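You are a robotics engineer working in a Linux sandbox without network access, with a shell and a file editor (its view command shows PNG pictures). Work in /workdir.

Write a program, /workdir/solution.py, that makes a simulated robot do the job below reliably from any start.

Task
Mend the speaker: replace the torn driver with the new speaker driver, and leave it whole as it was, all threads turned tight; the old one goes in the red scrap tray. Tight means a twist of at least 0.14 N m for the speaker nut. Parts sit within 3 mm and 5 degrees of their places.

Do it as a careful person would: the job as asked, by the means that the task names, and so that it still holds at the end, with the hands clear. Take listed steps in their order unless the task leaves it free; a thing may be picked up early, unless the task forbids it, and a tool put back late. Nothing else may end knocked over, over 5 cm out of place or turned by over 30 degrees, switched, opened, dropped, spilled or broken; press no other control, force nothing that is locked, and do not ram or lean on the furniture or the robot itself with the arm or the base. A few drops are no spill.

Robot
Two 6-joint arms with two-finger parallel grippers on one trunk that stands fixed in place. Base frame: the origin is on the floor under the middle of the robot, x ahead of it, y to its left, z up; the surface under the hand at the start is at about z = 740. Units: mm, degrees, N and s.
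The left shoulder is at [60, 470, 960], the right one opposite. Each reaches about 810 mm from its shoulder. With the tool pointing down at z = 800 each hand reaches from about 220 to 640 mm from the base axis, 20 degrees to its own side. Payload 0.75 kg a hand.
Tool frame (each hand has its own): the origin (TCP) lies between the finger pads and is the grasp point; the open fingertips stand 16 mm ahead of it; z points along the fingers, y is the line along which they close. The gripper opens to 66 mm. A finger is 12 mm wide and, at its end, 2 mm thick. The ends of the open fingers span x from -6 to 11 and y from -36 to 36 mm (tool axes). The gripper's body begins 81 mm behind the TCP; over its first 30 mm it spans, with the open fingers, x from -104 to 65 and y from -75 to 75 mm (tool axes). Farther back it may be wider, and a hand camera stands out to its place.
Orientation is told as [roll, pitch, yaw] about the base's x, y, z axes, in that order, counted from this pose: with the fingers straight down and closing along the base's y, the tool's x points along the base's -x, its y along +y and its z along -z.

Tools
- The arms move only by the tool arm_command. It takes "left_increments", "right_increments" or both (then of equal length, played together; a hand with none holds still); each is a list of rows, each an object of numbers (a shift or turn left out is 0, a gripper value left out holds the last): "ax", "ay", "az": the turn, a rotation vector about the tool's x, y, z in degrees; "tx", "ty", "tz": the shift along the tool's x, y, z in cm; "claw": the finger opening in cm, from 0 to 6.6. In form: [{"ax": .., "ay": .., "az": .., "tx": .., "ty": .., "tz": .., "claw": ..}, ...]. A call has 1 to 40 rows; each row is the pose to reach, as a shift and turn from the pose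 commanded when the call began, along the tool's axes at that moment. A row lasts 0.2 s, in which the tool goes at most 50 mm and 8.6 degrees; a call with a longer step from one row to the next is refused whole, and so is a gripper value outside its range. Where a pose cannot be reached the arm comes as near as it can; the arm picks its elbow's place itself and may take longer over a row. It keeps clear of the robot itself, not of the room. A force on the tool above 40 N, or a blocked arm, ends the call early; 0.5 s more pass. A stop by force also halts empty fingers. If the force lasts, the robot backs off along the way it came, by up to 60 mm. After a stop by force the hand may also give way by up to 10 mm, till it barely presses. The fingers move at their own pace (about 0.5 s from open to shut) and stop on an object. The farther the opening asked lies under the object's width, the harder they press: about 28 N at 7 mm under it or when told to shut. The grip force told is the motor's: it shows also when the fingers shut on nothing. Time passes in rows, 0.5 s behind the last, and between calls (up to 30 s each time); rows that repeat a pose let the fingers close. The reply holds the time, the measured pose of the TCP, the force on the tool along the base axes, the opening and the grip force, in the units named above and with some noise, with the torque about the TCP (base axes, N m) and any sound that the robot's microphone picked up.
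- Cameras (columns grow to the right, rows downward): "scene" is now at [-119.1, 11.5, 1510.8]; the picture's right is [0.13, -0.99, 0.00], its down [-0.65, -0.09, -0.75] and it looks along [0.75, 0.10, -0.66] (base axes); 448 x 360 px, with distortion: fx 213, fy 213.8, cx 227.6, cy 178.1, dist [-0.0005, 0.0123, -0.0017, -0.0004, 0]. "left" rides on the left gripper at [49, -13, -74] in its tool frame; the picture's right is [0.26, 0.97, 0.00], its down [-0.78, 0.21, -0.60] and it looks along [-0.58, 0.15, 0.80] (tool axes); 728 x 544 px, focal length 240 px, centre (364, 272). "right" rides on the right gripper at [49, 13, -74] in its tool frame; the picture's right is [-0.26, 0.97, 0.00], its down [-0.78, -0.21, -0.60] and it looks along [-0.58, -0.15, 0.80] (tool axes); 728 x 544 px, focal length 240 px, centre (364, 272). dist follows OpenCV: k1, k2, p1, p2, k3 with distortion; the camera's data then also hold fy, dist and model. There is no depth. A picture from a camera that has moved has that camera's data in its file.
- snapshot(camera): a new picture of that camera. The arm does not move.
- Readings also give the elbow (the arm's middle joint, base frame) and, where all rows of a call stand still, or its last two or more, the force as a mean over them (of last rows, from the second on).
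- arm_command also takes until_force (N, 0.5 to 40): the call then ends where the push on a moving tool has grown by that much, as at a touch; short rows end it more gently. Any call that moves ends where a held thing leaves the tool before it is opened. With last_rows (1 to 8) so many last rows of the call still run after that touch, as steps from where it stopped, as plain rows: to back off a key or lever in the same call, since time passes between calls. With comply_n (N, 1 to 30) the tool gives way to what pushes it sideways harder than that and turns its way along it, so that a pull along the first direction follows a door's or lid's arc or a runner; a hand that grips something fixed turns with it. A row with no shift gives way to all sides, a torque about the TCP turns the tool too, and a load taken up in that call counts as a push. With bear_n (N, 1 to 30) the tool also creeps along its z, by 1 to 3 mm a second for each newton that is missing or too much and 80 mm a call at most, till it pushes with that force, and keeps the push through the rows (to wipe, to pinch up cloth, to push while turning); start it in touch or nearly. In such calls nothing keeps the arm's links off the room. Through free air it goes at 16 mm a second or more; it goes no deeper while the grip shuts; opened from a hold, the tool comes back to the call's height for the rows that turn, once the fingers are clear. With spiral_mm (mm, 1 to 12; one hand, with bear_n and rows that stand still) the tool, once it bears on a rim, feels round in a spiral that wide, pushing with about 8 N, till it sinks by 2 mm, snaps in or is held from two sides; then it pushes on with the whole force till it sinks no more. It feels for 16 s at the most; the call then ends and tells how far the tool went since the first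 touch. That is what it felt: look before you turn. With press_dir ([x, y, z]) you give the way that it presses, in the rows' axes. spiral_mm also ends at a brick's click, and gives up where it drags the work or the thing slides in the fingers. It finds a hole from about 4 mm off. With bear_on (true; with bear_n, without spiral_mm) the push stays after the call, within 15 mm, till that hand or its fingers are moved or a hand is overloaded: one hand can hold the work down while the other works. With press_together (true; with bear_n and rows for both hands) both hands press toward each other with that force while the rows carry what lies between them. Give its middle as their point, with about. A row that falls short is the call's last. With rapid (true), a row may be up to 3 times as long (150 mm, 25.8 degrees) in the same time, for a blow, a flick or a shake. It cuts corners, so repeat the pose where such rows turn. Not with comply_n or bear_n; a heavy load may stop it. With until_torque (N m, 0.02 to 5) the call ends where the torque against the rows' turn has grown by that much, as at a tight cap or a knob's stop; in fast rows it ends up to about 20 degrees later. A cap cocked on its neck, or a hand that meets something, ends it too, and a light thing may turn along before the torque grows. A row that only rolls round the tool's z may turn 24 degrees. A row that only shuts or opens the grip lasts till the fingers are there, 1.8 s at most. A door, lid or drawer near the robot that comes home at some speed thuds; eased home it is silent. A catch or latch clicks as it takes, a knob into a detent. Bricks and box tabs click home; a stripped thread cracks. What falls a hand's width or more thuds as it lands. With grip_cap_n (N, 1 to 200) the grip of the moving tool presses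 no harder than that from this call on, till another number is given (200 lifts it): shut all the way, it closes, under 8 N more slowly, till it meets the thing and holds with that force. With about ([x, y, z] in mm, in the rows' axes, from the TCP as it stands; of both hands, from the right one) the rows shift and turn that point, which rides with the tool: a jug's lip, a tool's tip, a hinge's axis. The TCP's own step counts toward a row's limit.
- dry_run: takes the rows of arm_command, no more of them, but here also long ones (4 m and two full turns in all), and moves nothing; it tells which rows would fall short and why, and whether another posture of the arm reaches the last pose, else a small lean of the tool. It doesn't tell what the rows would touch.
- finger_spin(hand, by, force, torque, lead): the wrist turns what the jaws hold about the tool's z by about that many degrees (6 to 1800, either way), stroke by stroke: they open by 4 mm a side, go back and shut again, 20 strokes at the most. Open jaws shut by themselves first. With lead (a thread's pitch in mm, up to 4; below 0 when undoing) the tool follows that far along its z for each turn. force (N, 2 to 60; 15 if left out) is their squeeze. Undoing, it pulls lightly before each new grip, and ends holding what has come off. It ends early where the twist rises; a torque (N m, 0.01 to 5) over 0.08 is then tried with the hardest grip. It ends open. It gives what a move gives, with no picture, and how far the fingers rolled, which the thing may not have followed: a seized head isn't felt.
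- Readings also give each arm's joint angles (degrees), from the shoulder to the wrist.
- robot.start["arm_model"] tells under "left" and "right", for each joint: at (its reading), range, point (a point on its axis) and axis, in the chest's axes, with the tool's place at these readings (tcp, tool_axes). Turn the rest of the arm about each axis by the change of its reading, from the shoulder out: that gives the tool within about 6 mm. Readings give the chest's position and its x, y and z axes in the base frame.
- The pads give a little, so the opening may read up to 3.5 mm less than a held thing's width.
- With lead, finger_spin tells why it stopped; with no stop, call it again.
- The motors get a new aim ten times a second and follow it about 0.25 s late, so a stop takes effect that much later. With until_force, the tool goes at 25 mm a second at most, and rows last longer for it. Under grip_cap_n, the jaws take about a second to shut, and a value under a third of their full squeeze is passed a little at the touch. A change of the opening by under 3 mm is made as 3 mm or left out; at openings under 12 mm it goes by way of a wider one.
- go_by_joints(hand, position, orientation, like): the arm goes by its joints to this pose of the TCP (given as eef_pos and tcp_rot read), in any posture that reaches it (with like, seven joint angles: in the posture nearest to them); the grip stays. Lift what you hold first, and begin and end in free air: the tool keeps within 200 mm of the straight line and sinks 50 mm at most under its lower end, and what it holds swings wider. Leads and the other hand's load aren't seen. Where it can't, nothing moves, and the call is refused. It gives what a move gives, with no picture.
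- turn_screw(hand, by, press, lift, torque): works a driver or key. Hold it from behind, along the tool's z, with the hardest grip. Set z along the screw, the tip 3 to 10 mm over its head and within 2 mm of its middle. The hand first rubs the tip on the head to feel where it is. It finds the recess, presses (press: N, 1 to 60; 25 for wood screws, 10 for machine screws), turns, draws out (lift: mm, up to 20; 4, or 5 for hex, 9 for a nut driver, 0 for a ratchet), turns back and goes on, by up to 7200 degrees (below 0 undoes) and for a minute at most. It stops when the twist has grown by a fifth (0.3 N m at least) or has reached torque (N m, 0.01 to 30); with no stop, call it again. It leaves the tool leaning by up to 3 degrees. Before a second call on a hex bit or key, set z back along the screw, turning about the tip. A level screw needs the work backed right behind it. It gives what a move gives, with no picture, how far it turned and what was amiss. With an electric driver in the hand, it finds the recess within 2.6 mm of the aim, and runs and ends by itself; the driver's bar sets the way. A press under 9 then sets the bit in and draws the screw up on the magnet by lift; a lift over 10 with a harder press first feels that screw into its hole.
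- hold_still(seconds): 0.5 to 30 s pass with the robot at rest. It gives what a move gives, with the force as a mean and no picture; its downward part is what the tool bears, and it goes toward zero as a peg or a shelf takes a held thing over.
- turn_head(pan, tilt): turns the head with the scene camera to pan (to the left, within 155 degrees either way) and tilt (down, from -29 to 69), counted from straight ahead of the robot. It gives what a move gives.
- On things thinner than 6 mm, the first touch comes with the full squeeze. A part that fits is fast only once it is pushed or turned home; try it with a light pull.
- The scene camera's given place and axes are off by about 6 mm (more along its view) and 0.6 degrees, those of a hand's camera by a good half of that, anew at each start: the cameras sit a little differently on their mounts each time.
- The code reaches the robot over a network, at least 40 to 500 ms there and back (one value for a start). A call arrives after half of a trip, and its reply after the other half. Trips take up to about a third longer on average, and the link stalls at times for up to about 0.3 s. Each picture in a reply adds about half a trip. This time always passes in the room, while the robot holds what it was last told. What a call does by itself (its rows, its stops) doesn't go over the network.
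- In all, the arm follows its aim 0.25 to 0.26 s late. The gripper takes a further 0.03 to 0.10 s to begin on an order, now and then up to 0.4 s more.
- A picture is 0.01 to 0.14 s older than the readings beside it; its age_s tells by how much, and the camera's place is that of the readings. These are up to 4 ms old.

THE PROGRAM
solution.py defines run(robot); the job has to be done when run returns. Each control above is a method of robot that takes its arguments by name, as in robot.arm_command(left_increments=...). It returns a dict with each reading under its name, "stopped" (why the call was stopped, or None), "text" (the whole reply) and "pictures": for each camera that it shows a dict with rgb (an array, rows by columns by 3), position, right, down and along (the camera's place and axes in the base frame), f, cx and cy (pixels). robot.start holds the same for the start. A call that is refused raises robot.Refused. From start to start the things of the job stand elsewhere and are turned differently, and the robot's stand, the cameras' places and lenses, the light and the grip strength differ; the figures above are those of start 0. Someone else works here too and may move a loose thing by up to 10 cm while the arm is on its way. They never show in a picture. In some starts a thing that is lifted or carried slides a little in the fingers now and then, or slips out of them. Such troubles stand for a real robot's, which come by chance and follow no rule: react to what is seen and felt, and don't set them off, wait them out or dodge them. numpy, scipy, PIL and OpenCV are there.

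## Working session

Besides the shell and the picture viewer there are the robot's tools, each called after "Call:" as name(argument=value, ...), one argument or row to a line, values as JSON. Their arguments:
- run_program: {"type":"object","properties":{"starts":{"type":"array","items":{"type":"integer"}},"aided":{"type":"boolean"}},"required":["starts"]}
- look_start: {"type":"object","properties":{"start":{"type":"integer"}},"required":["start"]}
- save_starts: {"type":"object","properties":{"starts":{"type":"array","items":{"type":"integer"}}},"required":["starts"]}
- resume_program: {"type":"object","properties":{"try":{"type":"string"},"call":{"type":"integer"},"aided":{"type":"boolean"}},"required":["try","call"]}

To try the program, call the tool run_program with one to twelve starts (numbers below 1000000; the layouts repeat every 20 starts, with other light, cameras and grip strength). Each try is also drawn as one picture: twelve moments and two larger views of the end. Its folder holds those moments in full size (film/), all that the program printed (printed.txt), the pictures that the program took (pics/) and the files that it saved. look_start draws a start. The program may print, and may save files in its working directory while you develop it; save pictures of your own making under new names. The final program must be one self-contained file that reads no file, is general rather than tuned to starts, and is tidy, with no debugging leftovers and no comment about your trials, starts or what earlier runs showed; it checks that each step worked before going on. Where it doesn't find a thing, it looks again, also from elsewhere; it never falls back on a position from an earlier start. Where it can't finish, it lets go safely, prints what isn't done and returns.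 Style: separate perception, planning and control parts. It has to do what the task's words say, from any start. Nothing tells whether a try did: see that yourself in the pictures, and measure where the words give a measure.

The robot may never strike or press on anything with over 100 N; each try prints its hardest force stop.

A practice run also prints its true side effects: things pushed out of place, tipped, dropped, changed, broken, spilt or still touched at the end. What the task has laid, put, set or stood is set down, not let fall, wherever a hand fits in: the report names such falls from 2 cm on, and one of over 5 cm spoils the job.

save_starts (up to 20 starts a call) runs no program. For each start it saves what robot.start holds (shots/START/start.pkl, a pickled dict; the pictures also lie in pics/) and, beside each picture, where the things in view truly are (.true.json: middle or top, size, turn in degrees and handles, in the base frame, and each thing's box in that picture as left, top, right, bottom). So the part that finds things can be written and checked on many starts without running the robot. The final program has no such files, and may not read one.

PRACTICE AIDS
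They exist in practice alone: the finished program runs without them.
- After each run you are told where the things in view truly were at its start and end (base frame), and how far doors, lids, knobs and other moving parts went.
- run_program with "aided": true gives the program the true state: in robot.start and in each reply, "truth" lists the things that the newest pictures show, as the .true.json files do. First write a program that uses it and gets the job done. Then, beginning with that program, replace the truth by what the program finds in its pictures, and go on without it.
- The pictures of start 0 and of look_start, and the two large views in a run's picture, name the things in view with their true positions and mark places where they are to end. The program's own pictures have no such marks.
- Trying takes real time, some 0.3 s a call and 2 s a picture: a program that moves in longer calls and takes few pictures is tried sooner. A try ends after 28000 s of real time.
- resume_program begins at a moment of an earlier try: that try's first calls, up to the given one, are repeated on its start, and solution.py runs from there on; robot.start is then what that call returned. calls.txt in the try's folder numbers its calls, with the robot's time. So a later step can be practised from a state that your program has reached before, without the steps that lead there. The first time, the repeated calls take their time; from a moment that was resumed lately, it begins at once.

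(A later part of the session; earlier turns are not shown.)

```bash
cd /workdir; cat src/30_plan.py src/23_kit.py
```

```text
# =============================================================================
# Planning: where things go
# =============================================================================

WORK_PLACE = (355.0, 95.0)      # both hands reach the speaker here
RELAY_PLACE = (330.0, 20.0)     # and small parts about here
CELL = 5.0


class Bench:
    """Where there is room on the board, from a view of the scene camera."""

    def __init__(self, view, kit):
        self.kit = kit
        x, y = np.meshgrid(np.arange(200, 680, CELL), np.arange(-330, 600, CELL), indexing="ij")
        self.cells = np.dstack([x, y, np.full(x.shape, BOARD)])
        green = cv2.medianBlur(np.uint8(view.layer_at(self.cells, SOLID) < 0.5), 5)
        _, labels, stats, _ = cv2.connectedComponentsWithStats(green)
        if len(stats) < 2:
            raise Trouble("the work board was not found")
        green = labels == 1 + stats[1:, cv2.CC_STAT_AREA].argmax()
        board = cv2.fillConvexPoly(np.zeros(x.shape, np.uint8), cv2.convexHull(np.argwhere(green)[:, ::-1].astype(np.int32)), 1)
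        self.inset = CELL * distance_transform_edt(np.pad(board, 1))[1:-1, 1:-1]     # from the board's edge
        hidden = ~view.shows(self.cells.reshape(-1, 3), kit.screens(kit.tray)).reshape(x.shape)
        free = cv2.morphologyEx(np.uint8(green | hidden), cv2.MORPH_CLOSE, np.ones((15, 15), np.uint8)) & board
        self.free = free & np.roll(free, -6, axis=0)    # keeps off what stands at the back
        self.taken = cv2.morphologyEx(board - self.free, cv2.MORPH_OPEN, np.ones((9, 9), np.uint8))

    def under(self, points):
        """The index of the cell under each of these points."""
        index = np.round((points - self.cells[0, 0])[..., :2] / CELL)
        return tuple(np.clip(index, 0, np.subtract(self.free.shape, 1)).astype(int).T)

    def level(self, point):
        """The height at which a thing lies that has come down at this point."""
        return BOARD if self.inset[self.under(point)] else TABLE + TRAY_FLOOR / 2

    def crowds(self, points):
        """Does any of these points lie over what stands on the board for good?"""
        return self.taken[self.under(points)].any()

    def bears(self, pose):
        """With the speaker at this pose, are both its studs well over the board?"""
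        return self.inset[self.under(pose.apply([[-STUD_X, 0, 0], [STUD_X, 0, 0]]))].min() >= 20

    def covered(self, footprints):
        """The cells under any of these things at these poses."""
        cover = np.zeros(self.free.shape, bool)
        for thing, pose in footprints:
            cover |= (np.abs(pose.local(self.cells)[..., :2]) <= thing.half + CELL / 2).all(axis=2)
        return np.uint8(cover)

    def place(self, thing, near, usable, footprints=(), shape=None, spacing=22.0):
        """The free place for a thing, as it lies or in another shape, that is nearest to a point and passes a test; or None."""
        cover, shape = self.covered(self.kit.footprints(thing) + list(footprints)), shape or thing.shape
        places = []
        for rank, yaw in enumerate((90.0, -90.0 if thing.swing else 0.0)):
            half = shape.half[::-1] if yaw else shape.half
            snug, roomy, apart = (np.ones(2 * np.ceil((half + extra) / CELL).astype(int) + 1, np.uint8) for extra in (3, 14, spacing))
            fits = cv2.erode(self.free, snug, borderValue=0) > cv2.dilate(cover, apart)
            costs = np.linalg.norm(self.cells[..., :2] - near, axis=2) + 40 * rank
            costs += (120 if shape.round else 25) * (1 - cv2.erode(self.free, roomy, borderValue=0))
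            places += [(costs[i, j], yaw, *self.cells[i, j]) for i, j in 2 * np.argwhere(fits[::2, ::2])]
        poses = (Pose.level(point, yaw) for _, yaw, *point in sorted(places))
        return next((pose for pose in poses if usable(pose)), None)

    def work_place(self, footprints=(), usable=lambda pose: True):
        """Where the speaker is worked on: on the board, clear of these footprints and near where both hands reach."""
        cover = cv2.dilate(self.covered(footprints), np.ones((17, 41), np.uint8))
        fits = cv2.erode(self.free, np.ones((19, 39), np.uint8), borderValue=0) > cover
        for point in sorted(self.cells[fits], key=lambda point: np.linalg.norm(point[:2] - WORK_PLACE)):
            if usable(Pose.level(point, 90.0)):
                return Pose.level(point, 90.0)
        raise Trouble("there is no room on the work board")


def berth(thing, place):
    """Footprints that keep other things far enough from a thing at a place for the fingers to get round it."""
    ends = (-45, 0, 45) if thing.round else (0,)
    return [(thing, Pose.level(place.p, place.yaw) @ Pose((x, y, 0))) for x in ends for y in (-45, 0, 45)]


def touches(thing, footprints, margin=10.0):
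    """Does a round thing stand within margin of any of these things at these poses?"""
    return any(other.solid.gaps(pose, thing.pose.p + UP) < thing.half[0] + margin for other, pose in footprints)


def work_footprints(kit, work):
    """What has to be clear for opening the speaker: its place and the lane of the hand that holds it down."""
    return [(kit.speaker, work @ Pose((x, y, 0))) for x, y in ((5, -17), (5, 17), (-85, -17), (-85, 17))]


def gateway(kit, hand, start, goal, height):
    """The poses by which a carried part leaves or nears the speaker's flank, so that it is over the speaker only briefly."""
    speaker = kit.speaker
    if hand.held is None or speaker.pose is None:
        return []
    inner, outer = sorted((start, goal), key=lambda pose: np.abs(speaker.pose.local(pose.p)[:2] / speaker.half).max())
    inside, outside = speaker.pose.local([inner.p, outer.p])
    if (np.abs(inside[:2]) > speaker.half).any() or abs(outside[0] - inside[0]) < 25:
        return []
    flank = speaker.half[1] + hand.held.half[1] + 8
    gates = [Pose(speaker.pose.apply([inside[0], y, height - speaker.pose.p[2]]), inner.R) for y in (flank, -flank)]
    return [min(gates, key=lambda gate: np.linalg.norm(gate.p - outer.p) + 5 * np.linalg.norm(hand.within_reach(gate).p - gate.p))]


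def skyline(kit, start, end):
    """The height of what stands near the way between two points."""
    way = np.linspace(start, end, 20)
    tops = [pose.p[2] + thing.height + thing.half[0] * abs(pose.R[2, 0]) for thing, pose in kit.loose()
            if thing.solid.gaps(pose, way * [1, 1, 0] + UP * (pose.p[2] + 1)).min() < 130]
    return max(tops + [BOARD])


# =============================================================================
# Planning: how things are gripped
# =============================================================================

OPEN = 66.0
STRETCH = 596.0     # the longest safe way from shoulder to wrist
TRUNK = 160.0       # the hands keep ahead of this x
FINGERTIP = 16.0    # how far ahead of the TCP the fingers end
LIGHT = 2.0         # the most that a light thing weighs
PAD = 3.0           # the middle of the pads, along the tool's x
BODY_POINTS = np.array([(x, y, -81) for x in np.linspace(-104, 65, 8) for y in np.linspace(-75, 75, 7)]
                       + [(x, y, z) for x in (-104, 65) for y in (-75, -25, 25, 75) for z in (-115, -150)]
                       + [(x, y, -68) for x in (35, 62) for y in (-25, 0, 25)])


def grip_pose(thing, spin=0.0, lean=0.0):
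    """The tool's pose in the frame of a thing that it grips."""
    aside = PAD * np.cos(np.radians(lean)) + 10 * np.sin(np.radians(lean))
    return tool_pose(UP * thing.tip_z, spin, lean) @ Pose((-aside, 0, -FINGERTIP))


def grip_shifts(thing, place):
    """Where a thing at a place may be gripped, best first, as shifts from the usual grip.

    A long and light thing may also be taken higher up or near an end; one that leans, only near its upper end.
    """
    if thing.round or thing.seated or thing.swing or thing.weight > LIGHT:
        return [(0, 0, 0)]
    if place.p[2] - thing.half[0] * abs(place.R[2, 0]) < BOARD + 8 < place.p[2]:
        return [(np.copysign(55, place.R[2, 0]), 0, 0)]
    return [(x, 0, z) for x in (0, 35, -35, 65, -65) for z in (0, 8) if thing.tip_z + z < thing.height - 7]


def opening_for(thing):
    return min(OPEN, thing.width + 16.0)


def headroom(thing, grip):
    """How far over this grip the fingertips are clear of the thing."""
    return thing.height - grip.p[2] + FINGERTIP + 9


def hand_points(thing):
    """Points on the gripper, in the tool's frame, with its fingers opened for this thing."""
    corners = np.minimum(np.vstack(FINGER_PARTS), 42) + [0, opening_for(thing) / 2, 0]
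    points = ((corners[:, None] + corners[None]) / 2).reshape(-1, 3)
    return np.vstack([BODY_POINTS, points, points * MIRROR])


def neighbour(kit, thing):
    """The movable thing that comes nearest to a hand that grips this one, if it is near enough to be in the way."""
    spins = range(0, 360, 45 if thing.round else 180)
    points = np.vstack([(kit.where(thing) @ grip_pose(thing, spin)).apply(hand_points(thing)) for spin in spins])
    gaps = {other: other.solid.gaps(other.pose, points).min() for other in kit.standing(thing, thing.base, kit.tray)}
    return min((other for other in gaps if gaps[other] < 20), key=gaps.get, default=None)


def grip_effort(kit, hand, thing, place, grip, margin=6.0):
    """How far the wrist has to roll for a grip on a thing at a place; infinite if it cannot be done with a margin."""
    tool = place @ grip
    if max(np.linalg.norm(hand.chain.wrist(tool.raised(rise))) for rise in (0, 70)) > STRETCH - margin:
        return np.inf
    points = tool.apply(hand_points(thing))
    if points[:, 0].min() < TRUNK or points[:len(BODY_POINTS), 2].min() < BOARD + 6:
        return np.inf
    obstacles = [other for other in kit.standing(thing, thing.base, kit.tray)
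                 if other.solid.gaps(other.pose, place.p + UP) > 0]
    if (hand.held is not thing and thing.solid.gaps(place, tool.apply(BODY_POINTS)).min() < 3
            or any(other.solid.gaps(other.pose, points).min() < max(3, margin - 4) for other in obstacles)):
        return np.inf
    q = hand.chain.posture(tool)
    return abs(q[5]) if hand.chain.slack(q) > 5 and q[4] > 15 else np.inf


class Carry:
    """A plan to take a thing somewhere: the hand, its grip in the thing's frame, the place
    to go to, and by how much more a round thing is turned on the way."""

    def __init__(self, hand, thing, grip, target, spin=0.0):
        self.hand, self.thing, self.grip, self.target, self.spin = hand, thing, grip, target, spin


def plan_carry(kit, hand, thing, target, into_speaker=False):
    """A carry of a thing by this hand to a target, or None.

    On the speaker the hand stands upright, with its camera looking along it.
    """
    source = kit.where(thing)
    spins = range(0, 360, 30) if thing.round else (0, 180)
    leans = (0,) if into_speaker else (0, 15, 25, 33, 42, 50) if thing.round else (0, 10, -10, 20, -20)
    shifts = [shift for shift in grip_shifts(thing, source) if not (into_speaker and any(shift))]
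    for shift, lean in product(shifts, leans):
        take, give = ({spin: grip_effort(kit, hand, thing, place, grip_pose(thing, spin, lean).shifted(shift))
                       for spin in ((0,) if fixed else spins)}
                      for place, fixed in ((source, thing.seated), (target, into_speaker)))
        effort, first, last = min(((take[a] + give[b], a, b) for a in take for b in give if thing.round or a == b))
        if np.isfinite(effort):
            return Carry(hand, thing, grip_pose(thing, first, lean).shifted(shift), target, last - first)
    return None


def can_take(kit, hand, thing, place, margin=6.0):
    """Could this hand, standing upright, pick the thing up from that place?"""
    spins = range(0, 360, 45) if thing.round else (0,)
    return any(np.isfinite(grip_effort(kit, hand, thing, place, grip_pose(thing, spin), margin)) for spin in spins)


def can_work(kit, hand, place):
    """Could this hand turn both nuts of a speaker at that place?"""
    return all(np.isfinite(grip_effort(kit, hand, nut, place @ nut.seat, grip_pose(nut), 15.0)) for nut in kit.nuts)


def can_put(kit, hand, thing, place):
    """Could this hand bring the thing to that place?"""
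    if hand.held is thing:
        return np.isfinite(grip_effort(kit, hand, thing, place, hand.hold.inverse(), 0.0))
    if hand.held or kit.where(thing) is None or np.linalg.norm(place.p - hand.chain.shoulder) > 750:
        return False
    return plan_carry(kit, hand, thing, place) is not None


def can_lean(bench, hand, thing, place, grip, margin=6.0):
    """Has the hand reach and room for this slanting grip on a thing at that place?"""
    return (not bench.crowds((place @ grip).apply(BODY_POINTS))
            and np.isfinite(grip_effort(bench.kit, hand, thing, place, grip, margin)))


def swing_grips(bench, hand, thing, place, margin=6.0):
    """The grips, slanting by about half the swing, from which a thing that lies tipped at a place could be swung.

    Each comes with the turn about the upright under which the thing, lying the same, is swung.
    """
    for spin, middle in ((180, 5), (180, 15), (180, -5), (0, 5)):
        grip = grip_pose(thing, spin, middle + thing.swing * (-0.5 if spin else 0.5))
        for yaw in np.arange(0, 360, 45 if thing.round else thing.period):
            if can_lean(bench, hand, thing, place.spun(yaw), grip, margin):
                yield grip, Pose.level((0, 0, 0), yaw)


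def plan_swing(bench, hands, thing):
    """A carry that swings a tipped thing onto its next shape, and the free place where it will then stand; or None."""
    points = thing.outline.points @ turn([0, thing.swing, 0]).T
    landing = Pose(-np.r_[(points.min(axis=0) + points.max(axis=0))[:2] / 2, points[:, 2].min()], turn([0, thing.swing, 0]))
    for hand in sorted(hands, key=lambda hand: np.linalg.norm(hand.chain.shoulder - thing.pose.p)):
        for grip, turned in swing_grips(bench, hand, thing, thing.pose):
            place = bench.place(thing, thing.pose.p[:2], lambda pose: can_lean(bench, hand, thing, pose @ landing, grip), shape=thing.then)
            if place:
                return Carry(hand, thing, turned @ grip, place @ landing @ turned.inverse()), place.spun(thing.veer)
    return None


def leaves_room(bench, hand, thing, pose):
    """With a thing put there, is a place left for the clamp plate, if that is yet to come off the open speaker?"""
    kit = bench.kit
    if kit.grille.seated or not kit.plate.seated or kit.spare.seated:
        return True
    return bool(bench.place(kit.plate, pose.p[:2], lambda place: can_take(kit, hand, kit.plate, place, 13.0), [(thing, pose)]))


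def plan_handing(bench, hands, thing, taker, near, footprints=()):
    """A hand and a free place for it to put a thing, from where the taker can pick it up; or None.

    A thing that is in a hand already makes do with narrower margins where room is short.
    """
    kit = bench.kit
    givers = [hand for hand in sorted(hands, key=lambda hand: np.linalg.norm(hand.chain.shoulder[:2] - near))
              if hand.held is thing or kit.where(thing) and can_put(kit, hand, thing, kit.where(thing))]
    for giver, narrow in [(hand, False) for hand in givers] + [(hand, True) for hand in hands if hand.held is thing]:
        margin, spacing = (8.0, 12.0) if narrow else (13.0, 22.0)

        def suits(pose):
            taken = any(swing_grips(bench, taker, thing, pose, margin)) if thing.swing else can_take(kit, taker, thing, pose, margin)
            return taken and can_put(kit, giver, thing, pose) and (narrow or leaves_room(bench, taker, thing, pose))

        place = bench.place(thing, near, suits, footprints, spacing=spacing)
        if place:
            return giver, place
    return None


def viewpoint(hand, point, rise, spin=0.0):
    """A pose from which a hand's camera has a point in sight, about rise mm under the fingers."""
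    way = (point - hand.chain.shoulder) * [1, 1, 0]
    distance = np.linalg.norm(way)
    back = distance - np.clip(distance, 240.0, 500.0)
    heading = np.degrees(np.arctan2(way[1], way[0]))
    return tool_pose(point - back * unit(way) + UP * rise, heading + spin * (back == 0),
                     np.degrees(np.arctan2(back, rise + 75.0)))


def lookouts(hand, base):
    """Poses from which a hand's camera looks down on a long thing and on what lies on it."""
    yaw = wrap(base.pose.yaw - 20, 180.0) + 20
    return [hand.within_reach(Pose.level(base.pose.p, yaw) @ tool_pose((x, 0, rise))) for x, rise in ((-30, 170), (20, 200))]


def gripped_pose(thing, seen):
    """A thing's pose in the tool's frame once the fingers have centred and squared it."""
    up = unit(seen.R[:, 2] * [1, 0, 1])
    side = unit(np.cross(up, seen.R[:, 0]) if thing.round else seen.R[:, 1] * [0, 1, 0])
    return Pose(seen.p * [1, 0, 1], np.c_[np.cross(side, up), side, up])


class Thing:
    """A thing of the job: how it lies and where it is. It has the attributes of its present shape."""
    shape = None  # DBG

    def __init__(self, name, shapes, weight=0.0, seat=None):
        self.name, self.weight = name, weight
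        self.shapes, self.shape = shapes, shapes[0]
        self.fallen = False                         # may it lie in any of its shapes?
        self.pose = None                            # where it stands; None while it is unseen, held or seated
        self.seat = seat and Pose(seat)             # its place in the speaker's frame
        self.seated = seat is not None
        self.proud = 0.0                            # how far over that place it stands
        self.base = self.perch = None               # what it lies loose on, and its pose in that thing's frame

    def __getattr__(self, name):
        return getattr(self.shape, name)


class Kit:
    """The things of the job, and which of them sit in the speaker."""

    def __init__(self):
        self.speaker = Thing("speaker", [Shape(CLOSED, (180, 56, SEAM + GRILLE_HEIGHT), 33.0)], 7.5)
        self.grille = Thing("grille", grille_shapes(), 1.0, (0, 0, SEAM))
        self.plate = Thing("clamp plate", [Shape(PLATE, (166, 46, PLATE_HEIGHT), 1.5)], 0.5, (0, 0, PLATE_SEAT))
        self.nuts = [Thing("nut", nut_shapes(), 0.2, (x, 0, NUT_SEAT)) for x in (-STUD_X, STUD_X)]
        self.torn = Thing("torn driver", driver_shapes(TORN, TORN_FACE, BROWN), 0.5)
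        self.spare = Thing("new driver", driver_shapes(DRIVER, CONE, SOLID), 0.5)
        self.tray = Thing("scrap tray", [Shape(TRAY, (90, 100, 20.0))])
        self.things = [self.speaker, self.grille, self.plate, *self.nuts, self.torn, self.spare, self.tray]

    def where(self, thing):
        inside = thing.seat.raised(thing.proud) if thing.seated else thing.perch
        return self.anchor(thing).pose @ inside if inside else thing.pose

    def anchor(self, thing):
        """What has to be seen to know where this thing is."""
        return thing if thing.pose else thing.base or self.speaker

    def standing(self, *but):
        return [thing for thing in self.things if thing.pose is not None and thing not in but]

    def footprints(self, *but):
        return [(thing, thing.pose) for thing in self.standing(*but)]

    def loose(self, *but):
        """The things that stand on their own or lie on another, with their poses."""
        return [(thing, self.where(thing)) for thing in self.things
                if thing not in but and (thing.pose or thing.base and thing.base.pose)]

    def screens(self, *but):
        """The solids that may hide something, with their poses."""
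        return [(thing.solid, pose) for thing, pose in self.loose(*but)]

    def likes(self, part):
        """The solids, with their poses, of what sits in the speaker and could be taken for this part."""
        if part is self.spare and part.seat:
            return [(Solid.drum(24.0, 0, DRIVER_HEIGHT + 2), self.speaker.pose @ Pose(part.seat.p * [-1, 1, 1]))]
        return [(Solid.drum(15.0, 0, NUT_HEIGHT + 3), self.where(nut)) for nut in self.nuts
                if nut.seated and nut is not part and part in self.nuts]

    def twin_at(self, thing, point):
        """Does another thing of the same looks lie at about this point?"""
        return any(other.name == thing.name and np.linalg.norm((other.pose.p - point)[:2]) < 25
                   for other in self.standing(thing))

    def bases(self, part, point):
        """What a part that has fallen at this point may have come to lie on."""
        return [base for base in [self.speaker] * bool(part.seat) + [self.grille] if base.pose and not base.swing
                and base.solid.gaps(base.pose, [*point[:2], BOARD]) < part.half[1] + 40]

    def landings(self, part, base):
        """The ways in which a part may lie on a base, lean on it or lie beside it: each as a height and a slope."""
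        if part.round:
            levels = [base.height] if base is self.grille else [NUT_SEAT, STUD_TOP] if part in self.nuts else [DECK, PLATE_SEAT]
            return [(level, 0) for level in levels]
        levels = [base.height] if base is self.grille else np.arange(part.seat.p[2], STUD_TOP + 6, 14)
        return ([(level, 0) for level in levels]
                + [(part.half[0] * np.sin(np.radians(abs(slope))), slope) for slope in range(-39, 40, 13)])

    def rests_on(self, part, base, pose):
        """Would a part, with this pose in the frame of a base, lie on it or lean on it?"""
        top = part.seat.p[2] if base is self.speaker else base.height
        touching = base.solid.gaps(Pose(), pose.apply(part.outline.points)).min() < 8
        return ((np.abs(pose.p[:2]) < base.half + 5).all() and pose.p[2] > top - 6
                or not part.round and touching and pose.p[2] > 8 and pose.tilt > 6)

    def set_well(self, x):
        """Notes which well holds the torn driver."""
        self.torn.seat = self.spare.seat = Pose((x, 0, DRIVER_SEAT))
        self.set_seated(self.torn, True)

    def set_seated(self, thing, seated):
        """Notes that a part has gone into the speaker or come out, which changes the speaker's looks."""
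        thing.seated, thing.pose, thing.base, thing.perch = seated, None, None, None
        looks = CLOSED if self.grille.seated else PLATED if self.plate.seated else BARE
        if looks is BARE and self.torn.seat:
            x = self.torn.seat.p[0]
            well = (TORN_TOP.at(x, DRIVER_SEAT) if self.torn.seated
                    else CONE.at(x, DRIVER_SEAT) if self.spare.seated else WELL.at(x, 0))
            looks = BARE + CONE.at(-x, DRIVER_SEAT) + well
        self.speaker.shape.outline, self.speaker.shape.brim = looks, SEAM + GRILLE_HEIGHT * self.grille.seated

    def lodge(self, part, base, pose):
        """Notes where a part has come to lie, in the frame of a base: in its seat, or loose."""
        if base is self.speaker:
            error, nut = pose.p - part.seat.p, part in self.nuts
            aside, above, tilt = (6.0, THREAD + 2, 25.0) if nut else (3.0, 3.0, 6.5)
            self.set_seated(part, np.linalg.norm(error[:2]) < aside and error[2] < above and pose.tilt < tilt)
            if abs(error[2] - part.proud) > 2 or not part.seated:
                part.proud = float(np.clip(error[2], 0, nut * THREAD))
        if not part.seated:
            part.base, part.perch = base, pose
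```

```bash
cd /workdir; cat src/22_parts.py src/24_fit.py
```

```text
# =============================================================================
# Perception: what the parts look like
# =============================================================================

TABLE, BOARD = 740.0, 750.0
TRAY_FLOOR = 4.0
SEAM = 46.0              # heights over the speaker's foot: where the grille meets the body,
DECK = 51.0              # the deck with the wells,
PLATE_SEAT = 61.0        # the underside of the clamp plate,
NUT_SEAT = 70.0          # its top,
STUD_TOP = 79.0          # and the tips of the studs
GRILLE_HEIGHT, PLATE_HEIGHT, DRIVER_HEIGHT, NUT_HEIGHT = 42.0, 9.0, 26.0, 12.0
FLANGE = 16.3            # where a driver's magnet ends and its flange begins
DRIVER_SEAT = PLATE_SEAT - DRIVER_HEIGHT
WELL_X, STUD_X = 27.0, 70.0
DOT_PITCH = 3.55         # of the holes in the grille's top
THREAD, PITCH = 5.0, 0.8  # how far a nut rises till it is free, and with each turn

SOLID, DARK, TEAL, BRIGHT, BRASS, BROWN, RED = range(7)


class Outline:
    """Points on a part's edges, in its own frame (origin under its middle, x along it).

    Each edge parts a high from a low region of one colour layer; high and low lead from the
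    edge into them, at most by depth. An edge counts only where its wall faces the camera.
    """

    FIELDS = ("points", "tangents", "high", "low", "wall", "depth", "layer")

    def __init__(self, *fields):
        for name, values in zip(self.FIELDS, fields):
            setattr(self, name, values)

    def __add__(self, other):
        return type(self)(*(np.concatenate([getattr(self, n), getattr(other, n)]) for n in self.FIELDS))

    def __getitem__(self, chosen):
        return type(self)(*(getattr(self, n)[chosen] for n in self.FIELDS))

    def __len__(self):
        return len(self.points)

    def thinned(self, count):
        return self[::max(1, len(self) // count)]

    def at(self, x, z):
        moved = self[:]
        moved.points = self.points + [x, 0, z]
        return moved

    def faces(self, eye):
        """Which edges show from these eye positions, given in the part's frame."""
        towards = unit(np.asarray(eye)[..., None, :] - self.points)
        from_above = (towards[..., 2] > 0.12) | (self.high[:, 2] != 0)
        return from_above & (((towards * self.wall).sum(axis=-1) > 0.06) | ~self.wall.any(axis=1))


class Silhouette(Outline):
    """The edges of convex pieces, for a part that may be seen from any side.

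    An edge counts where it parts a face that is seen from one that is not, unless the sight
    comes from its blind side: a direction, and the cosine of the angle round that.
    """

    FIELDS = Outline.FIELDS + ("blind", "cosine")

    def faces(self, eye):
        towards = unit(np.asarray(eye)[..., None, :] - self.points)
        low, wall, blind = (np.einsum("...ni,ni->...n", towards, way) for way in (self.low, self.wall, self.blind))
        return (np.abs(low) < np.abs(wall)) & (blind < self.cosine)

    def thinned(self, count):
        return self[:3 * count]

    def posed(self, pose):
        moved = self[np.random.default_rng(0).permutation(len(self))]
        for name in ("points", "tangents", "high", "low", "wall", "blind"):
            setattr(moved, name, getattr(moved, name) @ pose.R.T)
        moved.points += pose.p
        return moved


def prism(layer, bottom, top, *section):
    """The silhouette of an upright piece; its section is given as for an edge."""
    corners, rows = np.vstack([edge("face", layer, z, *section).points for z in (bottom, top)]), []
    hull = ConvexHull(corners)
    for face, k in np.argwhere(hull.neighbors > np.arange(len(hull.neighbors))[:, None]):
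        start, end = corners[np.delete(hull.simplices[face], k)]
        one, other = hull.equations[[face, hull.neighbors[face, k]], :3]
        out, count = one + other, int(np.linalg.norm(end - start) / 5) + 1
        if one @ other < 0.999:
            rows += [(start + (end - start) * (n + 0.5) / count, unit(end - start), -unit(out), unit(out),
                      (one - other) / np.linalg.norm(out), (top - bottom) / 2, layer, UP, 1.0) for n in range(count)]
    return Silhouette(*map(np.array, zip(*rows)))


def painted(outline):
    """Edges on a part's top, as a piece of its silhouette."""
    ups = np.tile(UP, (len(outline), 1))
    return Silhouette(outline.points, outline.tangents, outline.high, outline.low, 100 * ups,
                      outline.depth, outline.layer, -ups, np.full(len(ups), -0.35))


def edge(kind, layer, z, radius, half_x=None, half_y=None, depth=8.0):
    """A level edge round a circle or a rounded rectangle.

    Kinds: "face" bounds a top, "hole" an opening in it, "far" a top where it stands out against
    the background, "foot" and "brim" the lower and upper end of a wall's colour.
    """
    straight = np.array([(half_x or radius) - radius, (half_y or radius) - radius])
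    per_corner = int(np.clip(radius / 1.3, 3, 9))
    points, normals = [], []
    for quarter, corner in enumerate(([1, 1], [-1, 1], [-1, -1], [1, -1])):
        for angle in np.radians(90 * (quarter + (np.arange(per_corner) + 0.5) / per_corner)):
            normals.append([np.cos(angle), np.sin(angle)])
            points.append(straight * corner + radius * np.array(normals[-1]))
    for axis, spacing in ((0, 3.0), (1, 7.0)):
        length = straight[1 - axis]
        for sign in (1, -1):
            for along in np.linspace(-length, length, int(2 * length / spacing)):
                normals.append(np.roll([sign, 0], axis))
                points.append(np.roll([sign * (straight[axis] + radius), along], axis))
    count = len(points)
    out, up = np.c_[normals, np.zeros(count)], np.tile(UP, (count, 1))
    high, low, wall = {"face": (-out, out, 0 * out), "hole": (out, -out, 0 * out), "far": (-out, out, -out),
                       "foot": (up, out, out), "brim": (-up, up, out)}[kind]
    return Outline(np.c_[points, np.full(count, z)], np.cross(UP, out), high, low, wall,
                   np.full(count, depth), np.full(count, layer))


def ends(outline):
    return outline[np.abs(outline.tangents[:, 1]) > 0.5]


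def sides(outline):
    return outline[np.abs(outline.tangents[:, 1]) <= 0.5]


CASE = (6.0, 90.0, 27.8)
GRILLE = edge("far", DARK, GRILLE_HEIGHT - 1, *CASE, depth=20) + edge("foot", DARK, 0, *CASE, depth=20)
PLATE_TOP = (sides(edge("face", BRIGHT, PLATE_HEIGHT, 5.8, 83.0, 23.0))
             + ends(edge("far", BRIGHT, PLATE_HEIGHT, 5.8, 83.0, 23.0))
             + edge("hole", BRIGHT, PLATE_HEIGHT, 15.8, depth=5).at(WELL_X, 0)
             + edge("hole", BRIGHT, PLATE_HEIGHT, 15.8, depth=5).at(-WELL_X, 0))
PLATE = PLATE_TOP + edge("far", SOLID, PLATE_HEIGHT, 5.8, 83.0, 23.0) + edge("foot", SOLID, 0, 5.8, 83.0, 23.0)
NUT = edge("far", BRASS, NUT_HEIGHT - 0.5, 11.0, depth=6) + edge("foot", BRASS, 0.8, 11.0, depth=6)
CONE = edge("hole", BRIGHT, DRIVER_HEIGHT - 0.8, 16.2, depth=2) + edge("face", BRIGHT, DRIVER_HEIGHT - 1.9, 5.1, depth=4)
DRIVER = CONE + edge("far", SOLID, DRIVER_HEIGHT - 0.6, 20.0, depth=10)
TORN_FACE = edge("hole", BROWN, DRIVER_HEIGHT - 0.8, 16.2, depth=2)
TORN_TOP = TORN_FACE + edge("far", BROWN, DRIVER_HEIGHT - 0.4, 20.0, depth=2)
TORN = TORN_TOP + edge("foot", BROWN, FLANGE, 20.0, depth=2)
TRAY = edge("far", RED, 20.0, 8.0, 45.0, 50.0, depth=20) + edge("foot", RED, 0, 8.0, 45.0, 50.0, depth=15)

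FOOT = edge("foot", TEAL, 0, *CASE, depth=20)
CLOSED = FOOT + edge("brim", TEAL, SEAM, *CASE, depth=20) + edge("far", DARK, SEAM + GRILLE_HEIGHT - 1, *CASE, depth=20)
NEAR_END = ends(edge("brim", TEAL, SEAM, 4.0, 87.3, 25.0, depth=6))
PLATED = FOOT + NEAR_END + PLATE_TOP.at(0, PLATE_SEAT)
BARE = (FOOT + NEAR_END + sides(edge("far", DARK, SEAM, 6.0, 89.5, 27.3, depth=20))
        + ends(edge("far", DARK, DECK - 0.7, 4.0, 87.3, 25.0, depth=20)))
WELL = edge("face", TEAL, DECK - 0.5, 14.2, depth=6)


class Shape:
    """A way in which a thing can lie: its looks, its size and how far over its foot the fingertips hold it.

    A tipped thing comes onto its next shape by a swing about its y axis.
    """

    def __init__(self, outline, size, tip_z=0.0, swing=0.0, then=None, veer=0.0):
        self.outline, self.tip_z = outline, tip_z
        self.swing, self.then, self.veer = swing, then, veer    # veer: how the next shape is turned against this one
        self.half, self.height = np.array(size[:2]) / 2, size[2]
        self.brim = self.height                                 # up to where it has its full width
        self.width, self.round = size[1], size[0] == size[1]
        self.period = 360.0 if isinstance(outline, Silhouette) else 180.0
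        self.play = 0.0 if self.round else 6.0 if max(size) > 60 else 90.0     # how roughly a sweep tells its yaw
        self.solid = (Solid.drum(self.half[0], 0, self.height, 1.0) if self.round
                      else Solid.box(*self.half, 0, self.height, 1.0))


def toppled(silhouette, rotation, middle, *handling, **more):
    """The shape of a part that has toppled by this rotation, centred under a point of its axis."""
    axes = turn(rotation)
    outline = silhouette.posed(Pose(-np.r_[middle * axes[:2, 2], (silhouette.points @ axes[2]).min()], axes))
    return Shape(outline, np.abs(outline.points).max(axis=0) * [2, 2, 1], *handling, **more)


def driver_shapes(outline, face, flange):
    """A driver stands on its magnet, lies on its side or rests on its flange, which has this colour."""
    size, magnet = (40, 40, DRIVER_HEIGHT), prism(DARK, 0, FLANGE, 13.7)
    magnet.cosine = np.sin(np.arctan2(FLANGE - magnet.points[:, 2] + 0.5, 12.0))
    rim = prism(flange, FLANGE, DRIVER_HEIGHT - 0.6, 20.0)
    rim = rim[rim.tangents[:, 2] == 0][::2]
    rim.blind = unit(rim.points * [1, 1, 0])                # the flange shows well only beside the magnet
    rim.cosine = np.where(rim.points[:, 2] > FLANGE + 1, -1.0, 0.6)
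    upright = Shape(outline, size, 18.5)
    side = toppled(magnet + rim + painted(face), (0, -69, 0), 21.0, 10.5, 69.0, upright)
    flipped = (edge("far", DARK, DRIVER_HEIGHT, 13.7) + edge("foot", DARK, DRIVER_HEIGHT - FLANGE, 13.7, depth=5)
               + (edge("far", flange, DRIVER_HEIGHT - FLANGE, 20.0) + edge("foot", flange, 0.5, 20.0))[::2])
    return [upright, side, Shape(flipped, size, 1.5, 90.0, side)]


def nut_shapes():
    upright = Shape(NUT, (22, 22, NUT_HEIGHT), 2.0)
    return [upright, toppled(prism(BRASS, 0.4, NUT_HEIGHT - 0.4, 11.0), (0, -90, 0), NUT_HEIGHT / 2, 7.0, 65.0, upright)]


def grille_shapes():
    """From its back and from its side alike, the grille gets onto its rim by way of its end."""
    size, body = (180, 56, GRILLE_HEIGHT), prism(DARK, 0, GRILLE_HEIGHT - 0.5, *CASE)
    upright = Shape(GRILLE, size, 10.0)
    end = toppled(body, (0, -90, 0), GRILLE_HEIGHT / 2, 140.0, 90.0, upright)
    return [upright, Shape(GRILLE, size, 25.0, 90.0, end), toppled(body, (90, 0, 0), GRILLE_HEIGHT / 2, 38.0, 90.0, end, veer=90.0), end]


# =============================================================================
# Perception: finding a part in a picture
# =============================================================================

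BOARD_COLOUR = np.array([120.0, 155.0, 134.0])


def ramp(values, low, high):
    return np.clip((values - low) / (high - low), 0, 1)


def board_colour(rgb):
    """The green board's colour in this picture, or None if too little of it shows."""
    pixels = rgb[::4, ::4].reshape(-1, 3) + 1.0
    u, v = np.log(pixels[:, 1] / pixels[:, 0]), np.log(pixels[:, 2] / pixels[:, 1])
    green = pixels[(u - v > 0.2) & (u > 0.08) & (u < 0.7) & (v < 0.08) & (pixels[:, 1] > 45)]
    if len(green) < 120:
        return None
    return np.median(green / green[:, 1:2], axis=0) * np.percentile(green[:, 1], 65)


def colour_layers(rgb, board):
    """How much each pixel looks like each of the parts' materials."""
    level = np.log(rgb * (BOARD_COLOUR / board).astype(np.float32) + 4)
    u, v = level[..., 1] - level[..., 0], level[..., 2] - level[..., 1]
    lit = ramp(level.max(axis=2), 2.9, 3.4)
    solid = ramp(np.hypot(u - 0.25, v + 0.14), 0.08, 0.24)
    return np.dstack([
        solid,
        solid * ramp(-level[..., 1], -5.1, -4.85),
        ramp(u, 0.3, 0.6) * ramp(v, -0.17, -0.05) * lit,
        1.6 * level.mean(axis=2),
        ramp(-v, 0.3, 0.8) * ramp(u, -0.7, -0.5) * lit,
        ramp(-u, 0.1, 0.4) * ramp(-v, 0.1, 0.35) * lit,
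        ramp(-u, 0.4, 0.8) * ramp(v, -0.45, -0.25) * lit]).astype(np.float32)


class View:
    """One picture, with the camera's pose and the solids that ride with the camera, posed in its frame."""

    def __init__(self, picture, camera, board, screens=()):
        self.lens, self.camera, self.screens = Lens(picture), camera, list(screens)
        rgb = picture["rgb"]
        if "dist" in picture:
            given = np.array([[picture["f"], 0, picture["cx"]], [0, picture["fy"], picture["cy"]], [0, 0, 1]])
            wanted = np.array([[picture["f"], 0, picture["cx"]], [0, picture["f"], picture["cy"]], [0, 0, 1]])
            rgb = cv2.undistort(rgb, given, np.array(picture["dist"], float), None, wanted)
        self.rgb = cv2.GaussianBlur(rgb.astype(np.float32), (0, 0), 0.8)
        self.light = cv2.GaussianBlur(rgb.astype(np.float32) ** 2.2, (0, 0), 0.8)
        self.layers = colour_layers(self.rgb, board)

    def project(self, points):
        return self.lens.project(self.camera, points)

    def shows(self, points, screens=()):
        """Which of these points lie in the picture with nothing before them."""
        seen = self.lens.inside(self.project(points)) & (self.camera.local(points)[:, 2] > 15)
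        for solid, pose in [(solid, self.camera @ pose) for solid, pose in self.screens] + list(screens):
            seen &= ~solid.hides(pose, self.camera.p, points)
        return seen

    def layer_at(self, points, layer):
        """A colour layer's values at these points; NaN outside the picture."""
        pixels = self.project(points)
        index = np.clip(np.rint(pixels).astype(int), 0, self.lens.size - 1)
        return np.where(self.lens.inside(pixels, 0), self.layers[index[..., 1], index[..., 0], layer], np.nan)

    def clear(self, points):
        """A quick test for many points: does the sight to the table there pass the fingers?"""
        if not hasattr(self, "open_sight"):
            grid = np.dstack(np.meshgrid(*(np.arange(4, n + 8, 8) for n in self.lens.size)))
            far = 130 * self.lens.rays(Pose(), grid.reshape(-1, 2))
            hidden = [solid.hides(pose, np.zeros(3), far) for solid, pose in self.screens]
            self.open_sight = ~np.any(hidden + [np.zeros(len(far), bool)], axis=0).reshape(grid.shape[:2])
        index = np.clip(self.project(points).astype(int), 0, self.lens.size - 1) // 8
        return self.open_sight[index[..., 1], index[..., 0]]


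class Match:
    """An outline laid on a picture: its pose, how many edge points showed and which share of them fit.

    What the edges alone say about a step s from that pose: they cost s.weight.s - 2 pull.s.
    """

    def __init__(self, pose, count=0, share=0.0, weight=None, pull=None):
        self.pose, self.count, self.share, self.weight, self.pull = pose, count, share, weight, pull

    @property
    def merit(self):
        return self.share * self.count / (self.count + 6)


def rough_scores(view, outline, pose, steps, reach):
    """How well the outline suits the colours when the pose is moved by each of the steps."""
    axes = Rotation.from_rotvec(steps[:, 3:], degrees=True).as_matrix() @ pose.R
    origins = pose.p + steps[:, :3]
    high, low = (np.einsum("kij,nj->kni", axes, points, optimize=True) + origins[:, None] for points in (
        outline.points + outline.high * np.minimum(outline.depth, reach)[:, None],
        outline.points + outline.low * reach))
    contrast = np.clip(view.layer_at(high, outline.layer) - view.layer_at(low, outline.layer), -1, 1)
    seen = outline.faces(np.einsum("kji,kj->ki", axes, view.camera.p - origins))
    seen &= np.isfinite(contrast) & view.clear(low)
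    return np.where(seen, contrast, 0).sum(axis=1) / (seen.sum(axis=1) + 0.12 * len(outline))


def rough_poses(view, outline, pose, spread, keep=3):
    """The likeliest few poses within a covariance, by drawing many and breeding the best."""
    rng = np.random.default_rng(0)
    outline = outline.thinned(90)
    values, vectors = np.linalg.eigh(spread)
    root = vectors * np.sqrt(np.maximum(values, 0))
    size = np.abs(outline.points).max()
    effect = np.linalg.norm(root * np.repeat([1, np.radians(size)], 3)[:, None], axis=0) + 1e-9
    pixel = np.linalg.norm(pose.p - view.camera.p) / view.lens.f
    reach = float(np.clip(effect.max(), 2.0, max(min(outline.depth.max(), 12.0), 2 * pixel)))
    draws = rng.normal(size=(int(np.clip(300 * effect.max() / reach, 300, 6000)), 6)) * 1.4
    draws[0] = 0
    while True:
        scores = rough_scores(view, outline, pose, draws @ root.T, reach) - 0.004 * (draws ** 2).sum(axis=1)
        best = []
        for draw in draws[np.argsort(-scores)[:200]]:
            if all(np.abs((draw - other) * effect).max() > reach for other in best):
                best.append(draw)
        if reach <= max(2.0, 1.5 * pixel):
            return [pose.moved(root @ draw) for draw in best[:keep]]
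        parents = np.repeat(best[:12], 70, axis=0)
        draws = np.vstack([best[:12], parents + rng.normal(size=parents.shape) * np.minimum(0.6 * reach / effect, 0.7)])
        reach *= 0.65


def edge_shifts(view, outline, pose, reach, screens):
    """Looks across each visible edge point: the points, their normals in the picture,
    how far off the edge lies along these and whether there is one."""
    outline = outline[outline.faces(pose.local(view.camera.p))]
    outline = outline[view.shows(pose.apply(outline.points), screens)]
    if len(outline) == 0:
        return np.zeros((0, 3)), np.zeros((0, 2)), np.zeros(0), np.zeros(0, bool)
    pixels, along, inward, outward = (view.project(pose.apply(outline.points + 0.1 * way))
                                      for way in (0, outline.tangents, outline.high, outline.low))
    along = unit(along - pixels)
    normals = along[:, ::-1] * [-1, 1]
    normals *= np.sign(((outward - inward) * normals).sum(axis=1))[:, None]

    def across(image, places):
        spots = pixels[:, None] + places[..., None] * normals[:, None]
        return sum(sample(image, spots + k * along[:, None]) for k in (-1, 0, 1)) / 3

    places = np.arange(-reach - 2, reach + 2.01, 0.5)
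    layers = np.concatenate([across(view.layers[..., k:k + 4].copy(), places) for k in (0, 4)], axis=2)
    falls = layers[:, :-6] - layers[:, 6:]
    falls[..., BRASS] = np.maximum(falls[..., BRASS], 0.5 * falls[..., SOLID])     # glare may whiten brass
    falls = np.minimum(falls[np.arange(len(outline)), :, outline.layer], 1.2) * (1 - 0.3 * (places[3:-3] / reach) ** 2)
    shifts, strength = peaks(falls, places[3:-3])
    near = np.arange(-2.5, 2.6, 0.5)
    colours = across(view.light, shifts[:, None] + near)
    extra, _ = peaks(np.linalg.norm(colours[:, 4:] - colours[:, :-4], axis=2), near[2:-2])
    return pose.apply(outline.points), normals, shifts + extra, strength > 0.16


def refine(view, outline, pose, prior, spread, screens):
    """Draws a pose onto the edges in the picture."""
    stiffness = np.linalg.inv(spread + 1e-4 * np.eye(6))
    for reach in (7, 5, 3, 2.5, 2.5):
        points, normals, shifts, found = edge_shifts(view, outline, pose, reach, screens)
        if found.sum() < 6:
            return Match(pose)
        pixels = view.project(points)
        ways = list(np.eye(3)) + [np.radians(np.cross(axis, points - pose.p)) for axis in np.eye(3)]
        slopes = np.array([((view.project(points + 0.01 * way) - pixels) * normals).sum(axis=1) for way in ways]).T * 100
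        trust = found * min(1.0, 40 / found.sum()) / 0.4 ** 2
        step = np.zeros(6)
        for scale in np.array([3.0, 1.5, 1.0, 1.0]) * reach / 5:
            weights = trust / (1 + ((slopes @ step - shifts) / scale) ** 2)
            weight, pull = slopes.T @ (slopes * weights[:, None]), slopes.T @ (weights * shifts)
            step = np.linalg.solve(weight + stiffness, pull - stiffness @ prior.step_to(pose))
        pose = pose.moved(step)
    fitting = found & (np.abs(slopes @ step - shifts) < 1.0)
    return Match(pose, len(points), float(fitting.mean()), weight, pull - weight @ step)


def find(view, outline, pose, spread, screens=()):
    """The best match of an outline near a pose. The spread is a covariance of steps, or six
    standard deviations; screens are the solids, with their poses, that may hide some of it."""
    spread = np.diag(np.square(spread)) if np.ndim(spread) == 1 else spread
    matches = [refine(view, outline, start, pose, spread, screens)
               for start in [pose] + rough_poses(view, outline, pose, spread)]
    return max(matches, key=lambda match: match.merit)


def sweep(view, thing, centre, radius, screens, keep=5):
    """The likeliest few places for a thing that stands level with centre, within radius of it."""
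    outline = thing.outline.thinned(50)
    reach = min(0.45 * thing.half[1], 13.0)
    line = np.arange(-radius, radius + 1, 1.2 * reach)
    shifts = np.array([(x, y, 0.0) for x in line for y in line if np.hypot(x, y) <= radius])
    shifts = shifts[view.shows(centre.p + shifts + UP * thing.height, screens)]
    yaws = [0.0] if thing.round else np.arange(-thing.period / 2, thing.period / 2, 10.0)
    steps = np.array([np.r_[shift, 0, 0, yaw] for yaw in yaws for shift in shifts]).reshape(-1, 6)
    scores = np.concatenate([rough_scores(view, outline, centre, steps[k:k + 3000], reach)
                             for k in range(0, len(steps), 3000)] or [[]])
    best = []
    for step in steps[np.argsort(-scores)[:400]]:
        if all(np.linalg.norm(step[:2] - other[:2]) > 1.5 * thing.half[1] for other in best):
            best.append(step)
    return [centre.moved(step) for step in best[:keep]]


def dotted(view, pose, screens):
    """Does the top of a grille in this pose show its rows of holes?"""
    x, y = np.meshgrid(np.arange(-64, 64, 0.5), np.arange(-16, 16, 1.0))
    points = pose.apply(np.c_[x.flat, y.flat, np.full(x.size, GRILLE_HEIGHT)])
    top = np.log(sample(view.rgb.mean(axis=2), view.project(points).reshape(*x.shape, 2)) + 4)
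    ripple = np.clip(top - cv2.blur(top, (7, 1)), -0.1, 0.1) * view.shows(points, screens).reshape(x.shape)
    waves, holes = np.abs(np.fft.rfft(ripple)).mean(axis=0), round(128 / DOT_PITCH)
    return waves[holes - 2:holes + 3].max() > 2.2 * np.median(waves[holes - 10:holes + 11])
```

```bash
cd /workdir; ls runs | tail -5; cat dev/drops.txt; cat dev/hdrop.py; grep -n "TROUBLE\|DROP\|SEE.*clamp" runs/040*/log.txt | tail -60 | cut -c1-200
```

```text
039_start154
039_start156
039_start157
039_start159
040_start143
DROPS=[('plate','grille',10,25,-20,90),('plate','grille',70,20,-10,90),('plate','grille',0,5,-30,90),('plate','speaker',60,-35,-25,95),('plate','grille',-20,38,0,90),('plate','speaker',100,0,-5,95)]
# forced drops: DROPS = [(thing name, base name, x, y, yaw, height)], in the base's frame
exec(open('/workdir/dev/drops.txt').read())
WATCH[1:]=['speaker grille','driver clamp']
for k,(name,base,x,y,yaw,z) in enumerate(DROPS):
    part=getattr(kit,name) if name!='nut' else kit.nuts[0];b=getattr(kit,base);h=repair.left
    WATCH[1:]=['speaker grille',TNAME.get(part.name,part.name)] if part is not kit.grille else ['speaker grille']
    note(f"==== DROP {k} {name} {base} {x} {y} {yaw} call {calls()}")
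    t=attempt(repair,lambda: repair.fetch(h,part,kit.speaker.pose@part.seat,True),6)
    if t: note("==== FETCH FAILED",t);break
    tg=Pose.level(b.pose.p,wrap(b.pose.yaw-90,180)+90)@Pose.level((x,y,z),yaw)
    try:
        repair.travel(h,tg@h.hold.inverse());h.grip(OPEN)
    except Slipped: pass
    h.held=None;h.lift=0;h.grip(OPEN)
    state=[Slipped(part,tg)]
    def step():
        if state: raise state.pop()
        if not part.seated: repair.hand_on(part,h,kit.speaker.pose.apply([200,-60,0])[:2])
    t=attempt(repair,step,8)
    note("==== RESULT",k,t)
    if t: break
24:SEE 55 l clamp plate n=140 share=0.99 part on grille [22.1 60.8 -0.8 -0.2 -0.6 -4.3]
28:SEE 57 l clamp plate n=151 share=0.97 part on grille [22.3 60.6 -1.1 -1.3 -0.6 -4.3]
30:SEE 58 l clamp plate n=191 share=0.99 shape 0 step [-38.2  15.1  -0.6   0.3   0.1  16.1] surprise 3
33:TROUBLE the clamp plate is out of reach 
64:TROUBLE the clamp plate is out of reach 
90:SEE 68 l clamp plate n=209 share=1.00 shape 0 step [ 2.4 -1.9 -2.2 -0.4 -0.1  0. ] surprise 4
94:SEE 69 l clamp plate n=171 share=1.00 shape 0 step [ 0.3  0.4 -0.7 -0.3 -0.1 -0. ] surprise 1
108:SEE 70 l clamp plate n=173 share=1.00 held [-0.1  0.1 -0.8 -0.2 -0.1  0.1]
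111:SEE 71 l clamp plate n=173 share=0.72 held [-0.  -0.2 -0.3  0.1  0.3  0. ]
117:==== DROP 1 plate grille 70 20 -10 call 357
119:SEE 72 l clamp plate n=185 share=0.95 shape 0 step [-0.3 -0.2 -0.9  0.1  0.  -0.5] surprise 1
122:SEE 73 l clamp plate n=185 share=0.86 shape 0 step [ 0.5 -0.1 -0.   0.  -0.1 -0. ] surprise 0
131:SEE 74 l clamp plate n=173 share=0.82 held [ 0.3 -0.1 -0.3 -0.1 -0.2  0. ]
137:TROUBLE the clamp plate slipped out of the fingers 
143:SEE 76 l clamp plate n=119 share=1.00 part on grille [-66.6 -19.4  43.4   2.1   0.4  -9.9]
157:SEE 79 l clamp plate n=169 share=0.74 held [ 0.6 -0.5  0.5  1.1 -0.4 -0. ]
160:SEE 80 l clamp plate n=164 share=0.77 held [-0.2  0.1  0.4  0.4 -0.1  0.1]
166:==== DROP 2 plate grille 0 5 -30 call 391
168:SEE 81 l clamp plate n=185 share=0.99 shape 0 step [-0.2 -0.1 -1.8  0.1  0.2  0.2] surprise 1
172:SEE 82 l clamp plate n=184 share=0.93 shape 0 step [ 0.7  0.2 -1.   0.1 -0.1 -0. ] surprise 2
182:SEE 83 l clamp plate n=172 share=0.84 held [ 0.5 -0.1 -0.5 -0.3 -0.1  0.1]
188:TROUBLE the clamp plate slipped out of the fingers 
194:SEE 85 l clamp plate n=147 share=0.99 part on grille [  1.7   0.8  42.4   0.5  -0.1 -30.3]
210:SEE 88 l clamp plate n=174 share=0.82 held [ 0.2 -0.5  0.4  0.2  0.4 -0.7]
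213:SEE 89 l clamp plate n=172 share=0.78 held [-0.3  0.3  0.9  0.1 -0.5  0.4]
219:==== DROP 3 plate speaker 60 -35 -25 call 426
221:SEE 90 l clamp plate n=209 share=1.00 shape 0 step [ 0.1 -0.1 -2.8  0.3  0.1 -0.1] surprise 3
225:SEE 91 l clamp plate n=185 share=0.92 shape 0 step [ 0.8 -0.  -0.5  0.1 -0.2 -0. ] surprise 1
235:SEE 92 l clamp plate n=173 share=0.88 held [ 0.6 -0.1 -0.  -0.2 -0.2  0.2]
240:TROUBLE the clamp plate slipped out of the fingers 
246:SEE 94 l clamp plate n=139 share=0.49 part on speaker [-1.8 -0.1 -6.1  1.6  2.7 -0. ]
250:SEE 96 l clamp plate n=137 share=0.50 part on speaker [-1.   0.2 -6.5  2.6  5.4  0. ]
253:SEE 97 l clamp plate n=94 share=0.34 shape 0 step [ -5.1 -13.8   6.2  -0.2  -0.3  26.1] surprise 9
256:SEE 98 l clamp plate n=194 share=0.18 shape 0 step [ 17.6 -20.2  18.8   0.2  -0.5  24.9] surprise 43
259:SEE 99 l clamp plate n=201 share=0.19 shape 0 step [ 16.  -17.7  15.9  -0.4  -0.7  25.8] surprise 28
264:SEE 100 l clamp plate n=170 share=0.20 shape 0 step [-18.1 -53.9  11.8  -0.2  -1.4 -28.4] surprise 21
271:SEE 101 l clamp plate n=30 share=0.60 shape 0 step [ 89.7 -88.2   1.2  -0.1  -0.3  -0.7] surprise 17
276:SEE 102 l clamp plate n=129 share=0.40 shape 0 step [ 6.3 -1.5  2.8  0.1 -0.1  0.6] surprise 7
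277:TROUBLE the clamp plate was not where it had been 
282:SEE 103 l clamp plate n=44 share=0.36 shape 0 step [-17.8  14.    0.3   0.1   0.1 -13.8] surprise 1
285:SEE 104 l clamp plate n=118 share=0.51 shape 0 step [ 3.2 -0.8  9.9 -0.2 -0.8  1.4] surprise 7
288:SEE 105 l clamp plate n=152 share=0.36 shape 0 step [ 4.2  3.1  7.1 -0.5 -0.7  0.1] surprise 3
296:SEE 106 l clamp plate n=111 share=0.29 shape 0 step [ 74.1 -45.5  20.5  -0.1  -2.3  -3.1] surprise 36
299:SEE 107 l clamp plate n=160 share=0.18 shape 0 step [-110.4   -0.7   -9.2    0.8    0.7   -0.7] surprise 17
302:SEE 108 l clamp plate n=196 share=0.17 shape 0 step [-33.9 -39.8 -17.4   0.4   2.2   0.1] surprise 19
305:SEE 109 l clamp plate n=220 share=0.18 shape 0 step [113.9   1.3  14.7  -0.9  -1.6  -3.5] surprise 22
308:SEE 110 l clamp plate n=207 share=0.12 shape 0 step [ 11.6 -88.4  -9.8   0.1   1.2  16.4] surprise 14
311:SEE 111 l clamp plate n=209 share=0.20 shape 0 step [ 1.1 -5.3 -1.1 -0.2  0.2 -3.2] surprise 0
315:SEE 112 r clamp plate n=0 share=0.00 shape 0 step [ 1.4  4.7  0.3  0.  -0.  -2.5] surprise 0
318:SEE 113 r clamp plate n=153 share=0.13 shape 0 step [-68.8  -8.2   4.    0.2  -0.   -0.5] surprise 7
321:SEE 114 r clamp plate n=201 share=0.08 shape 0 step [-22.1  38.9   7.8   0.3  -0.4 -20.9] surprise 11
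324:SEE 115 r clamp plate n=212 share=0.08 shape 0 step [-27.8 -42.2  -0.4  -0.1   0.    6.3] surprise 3
327:SEE 116 r clamp plate n=198 share=0.08 shape 0 step [-24.7  67.8   2.2   0.1  -0.1  -2.4] surprise 6
330:SEE 117 r clamp plate n=197 share=0.11 shape 0 step [-4.7 46.9  0.7  0.3 -0.1 -1.8] surprise 3
331:TROUBLE the clamp plate was not found 
332:TROUBLE the clamp plate is out of reach 
333:TROUBLE the clamp plate is out of reach 
334:TROUBLE the clamp plate is out of reach 
335:TROUBLE the clamp plate is out of reach 
336:TROUBLE the clamp plate is out of reach 
```

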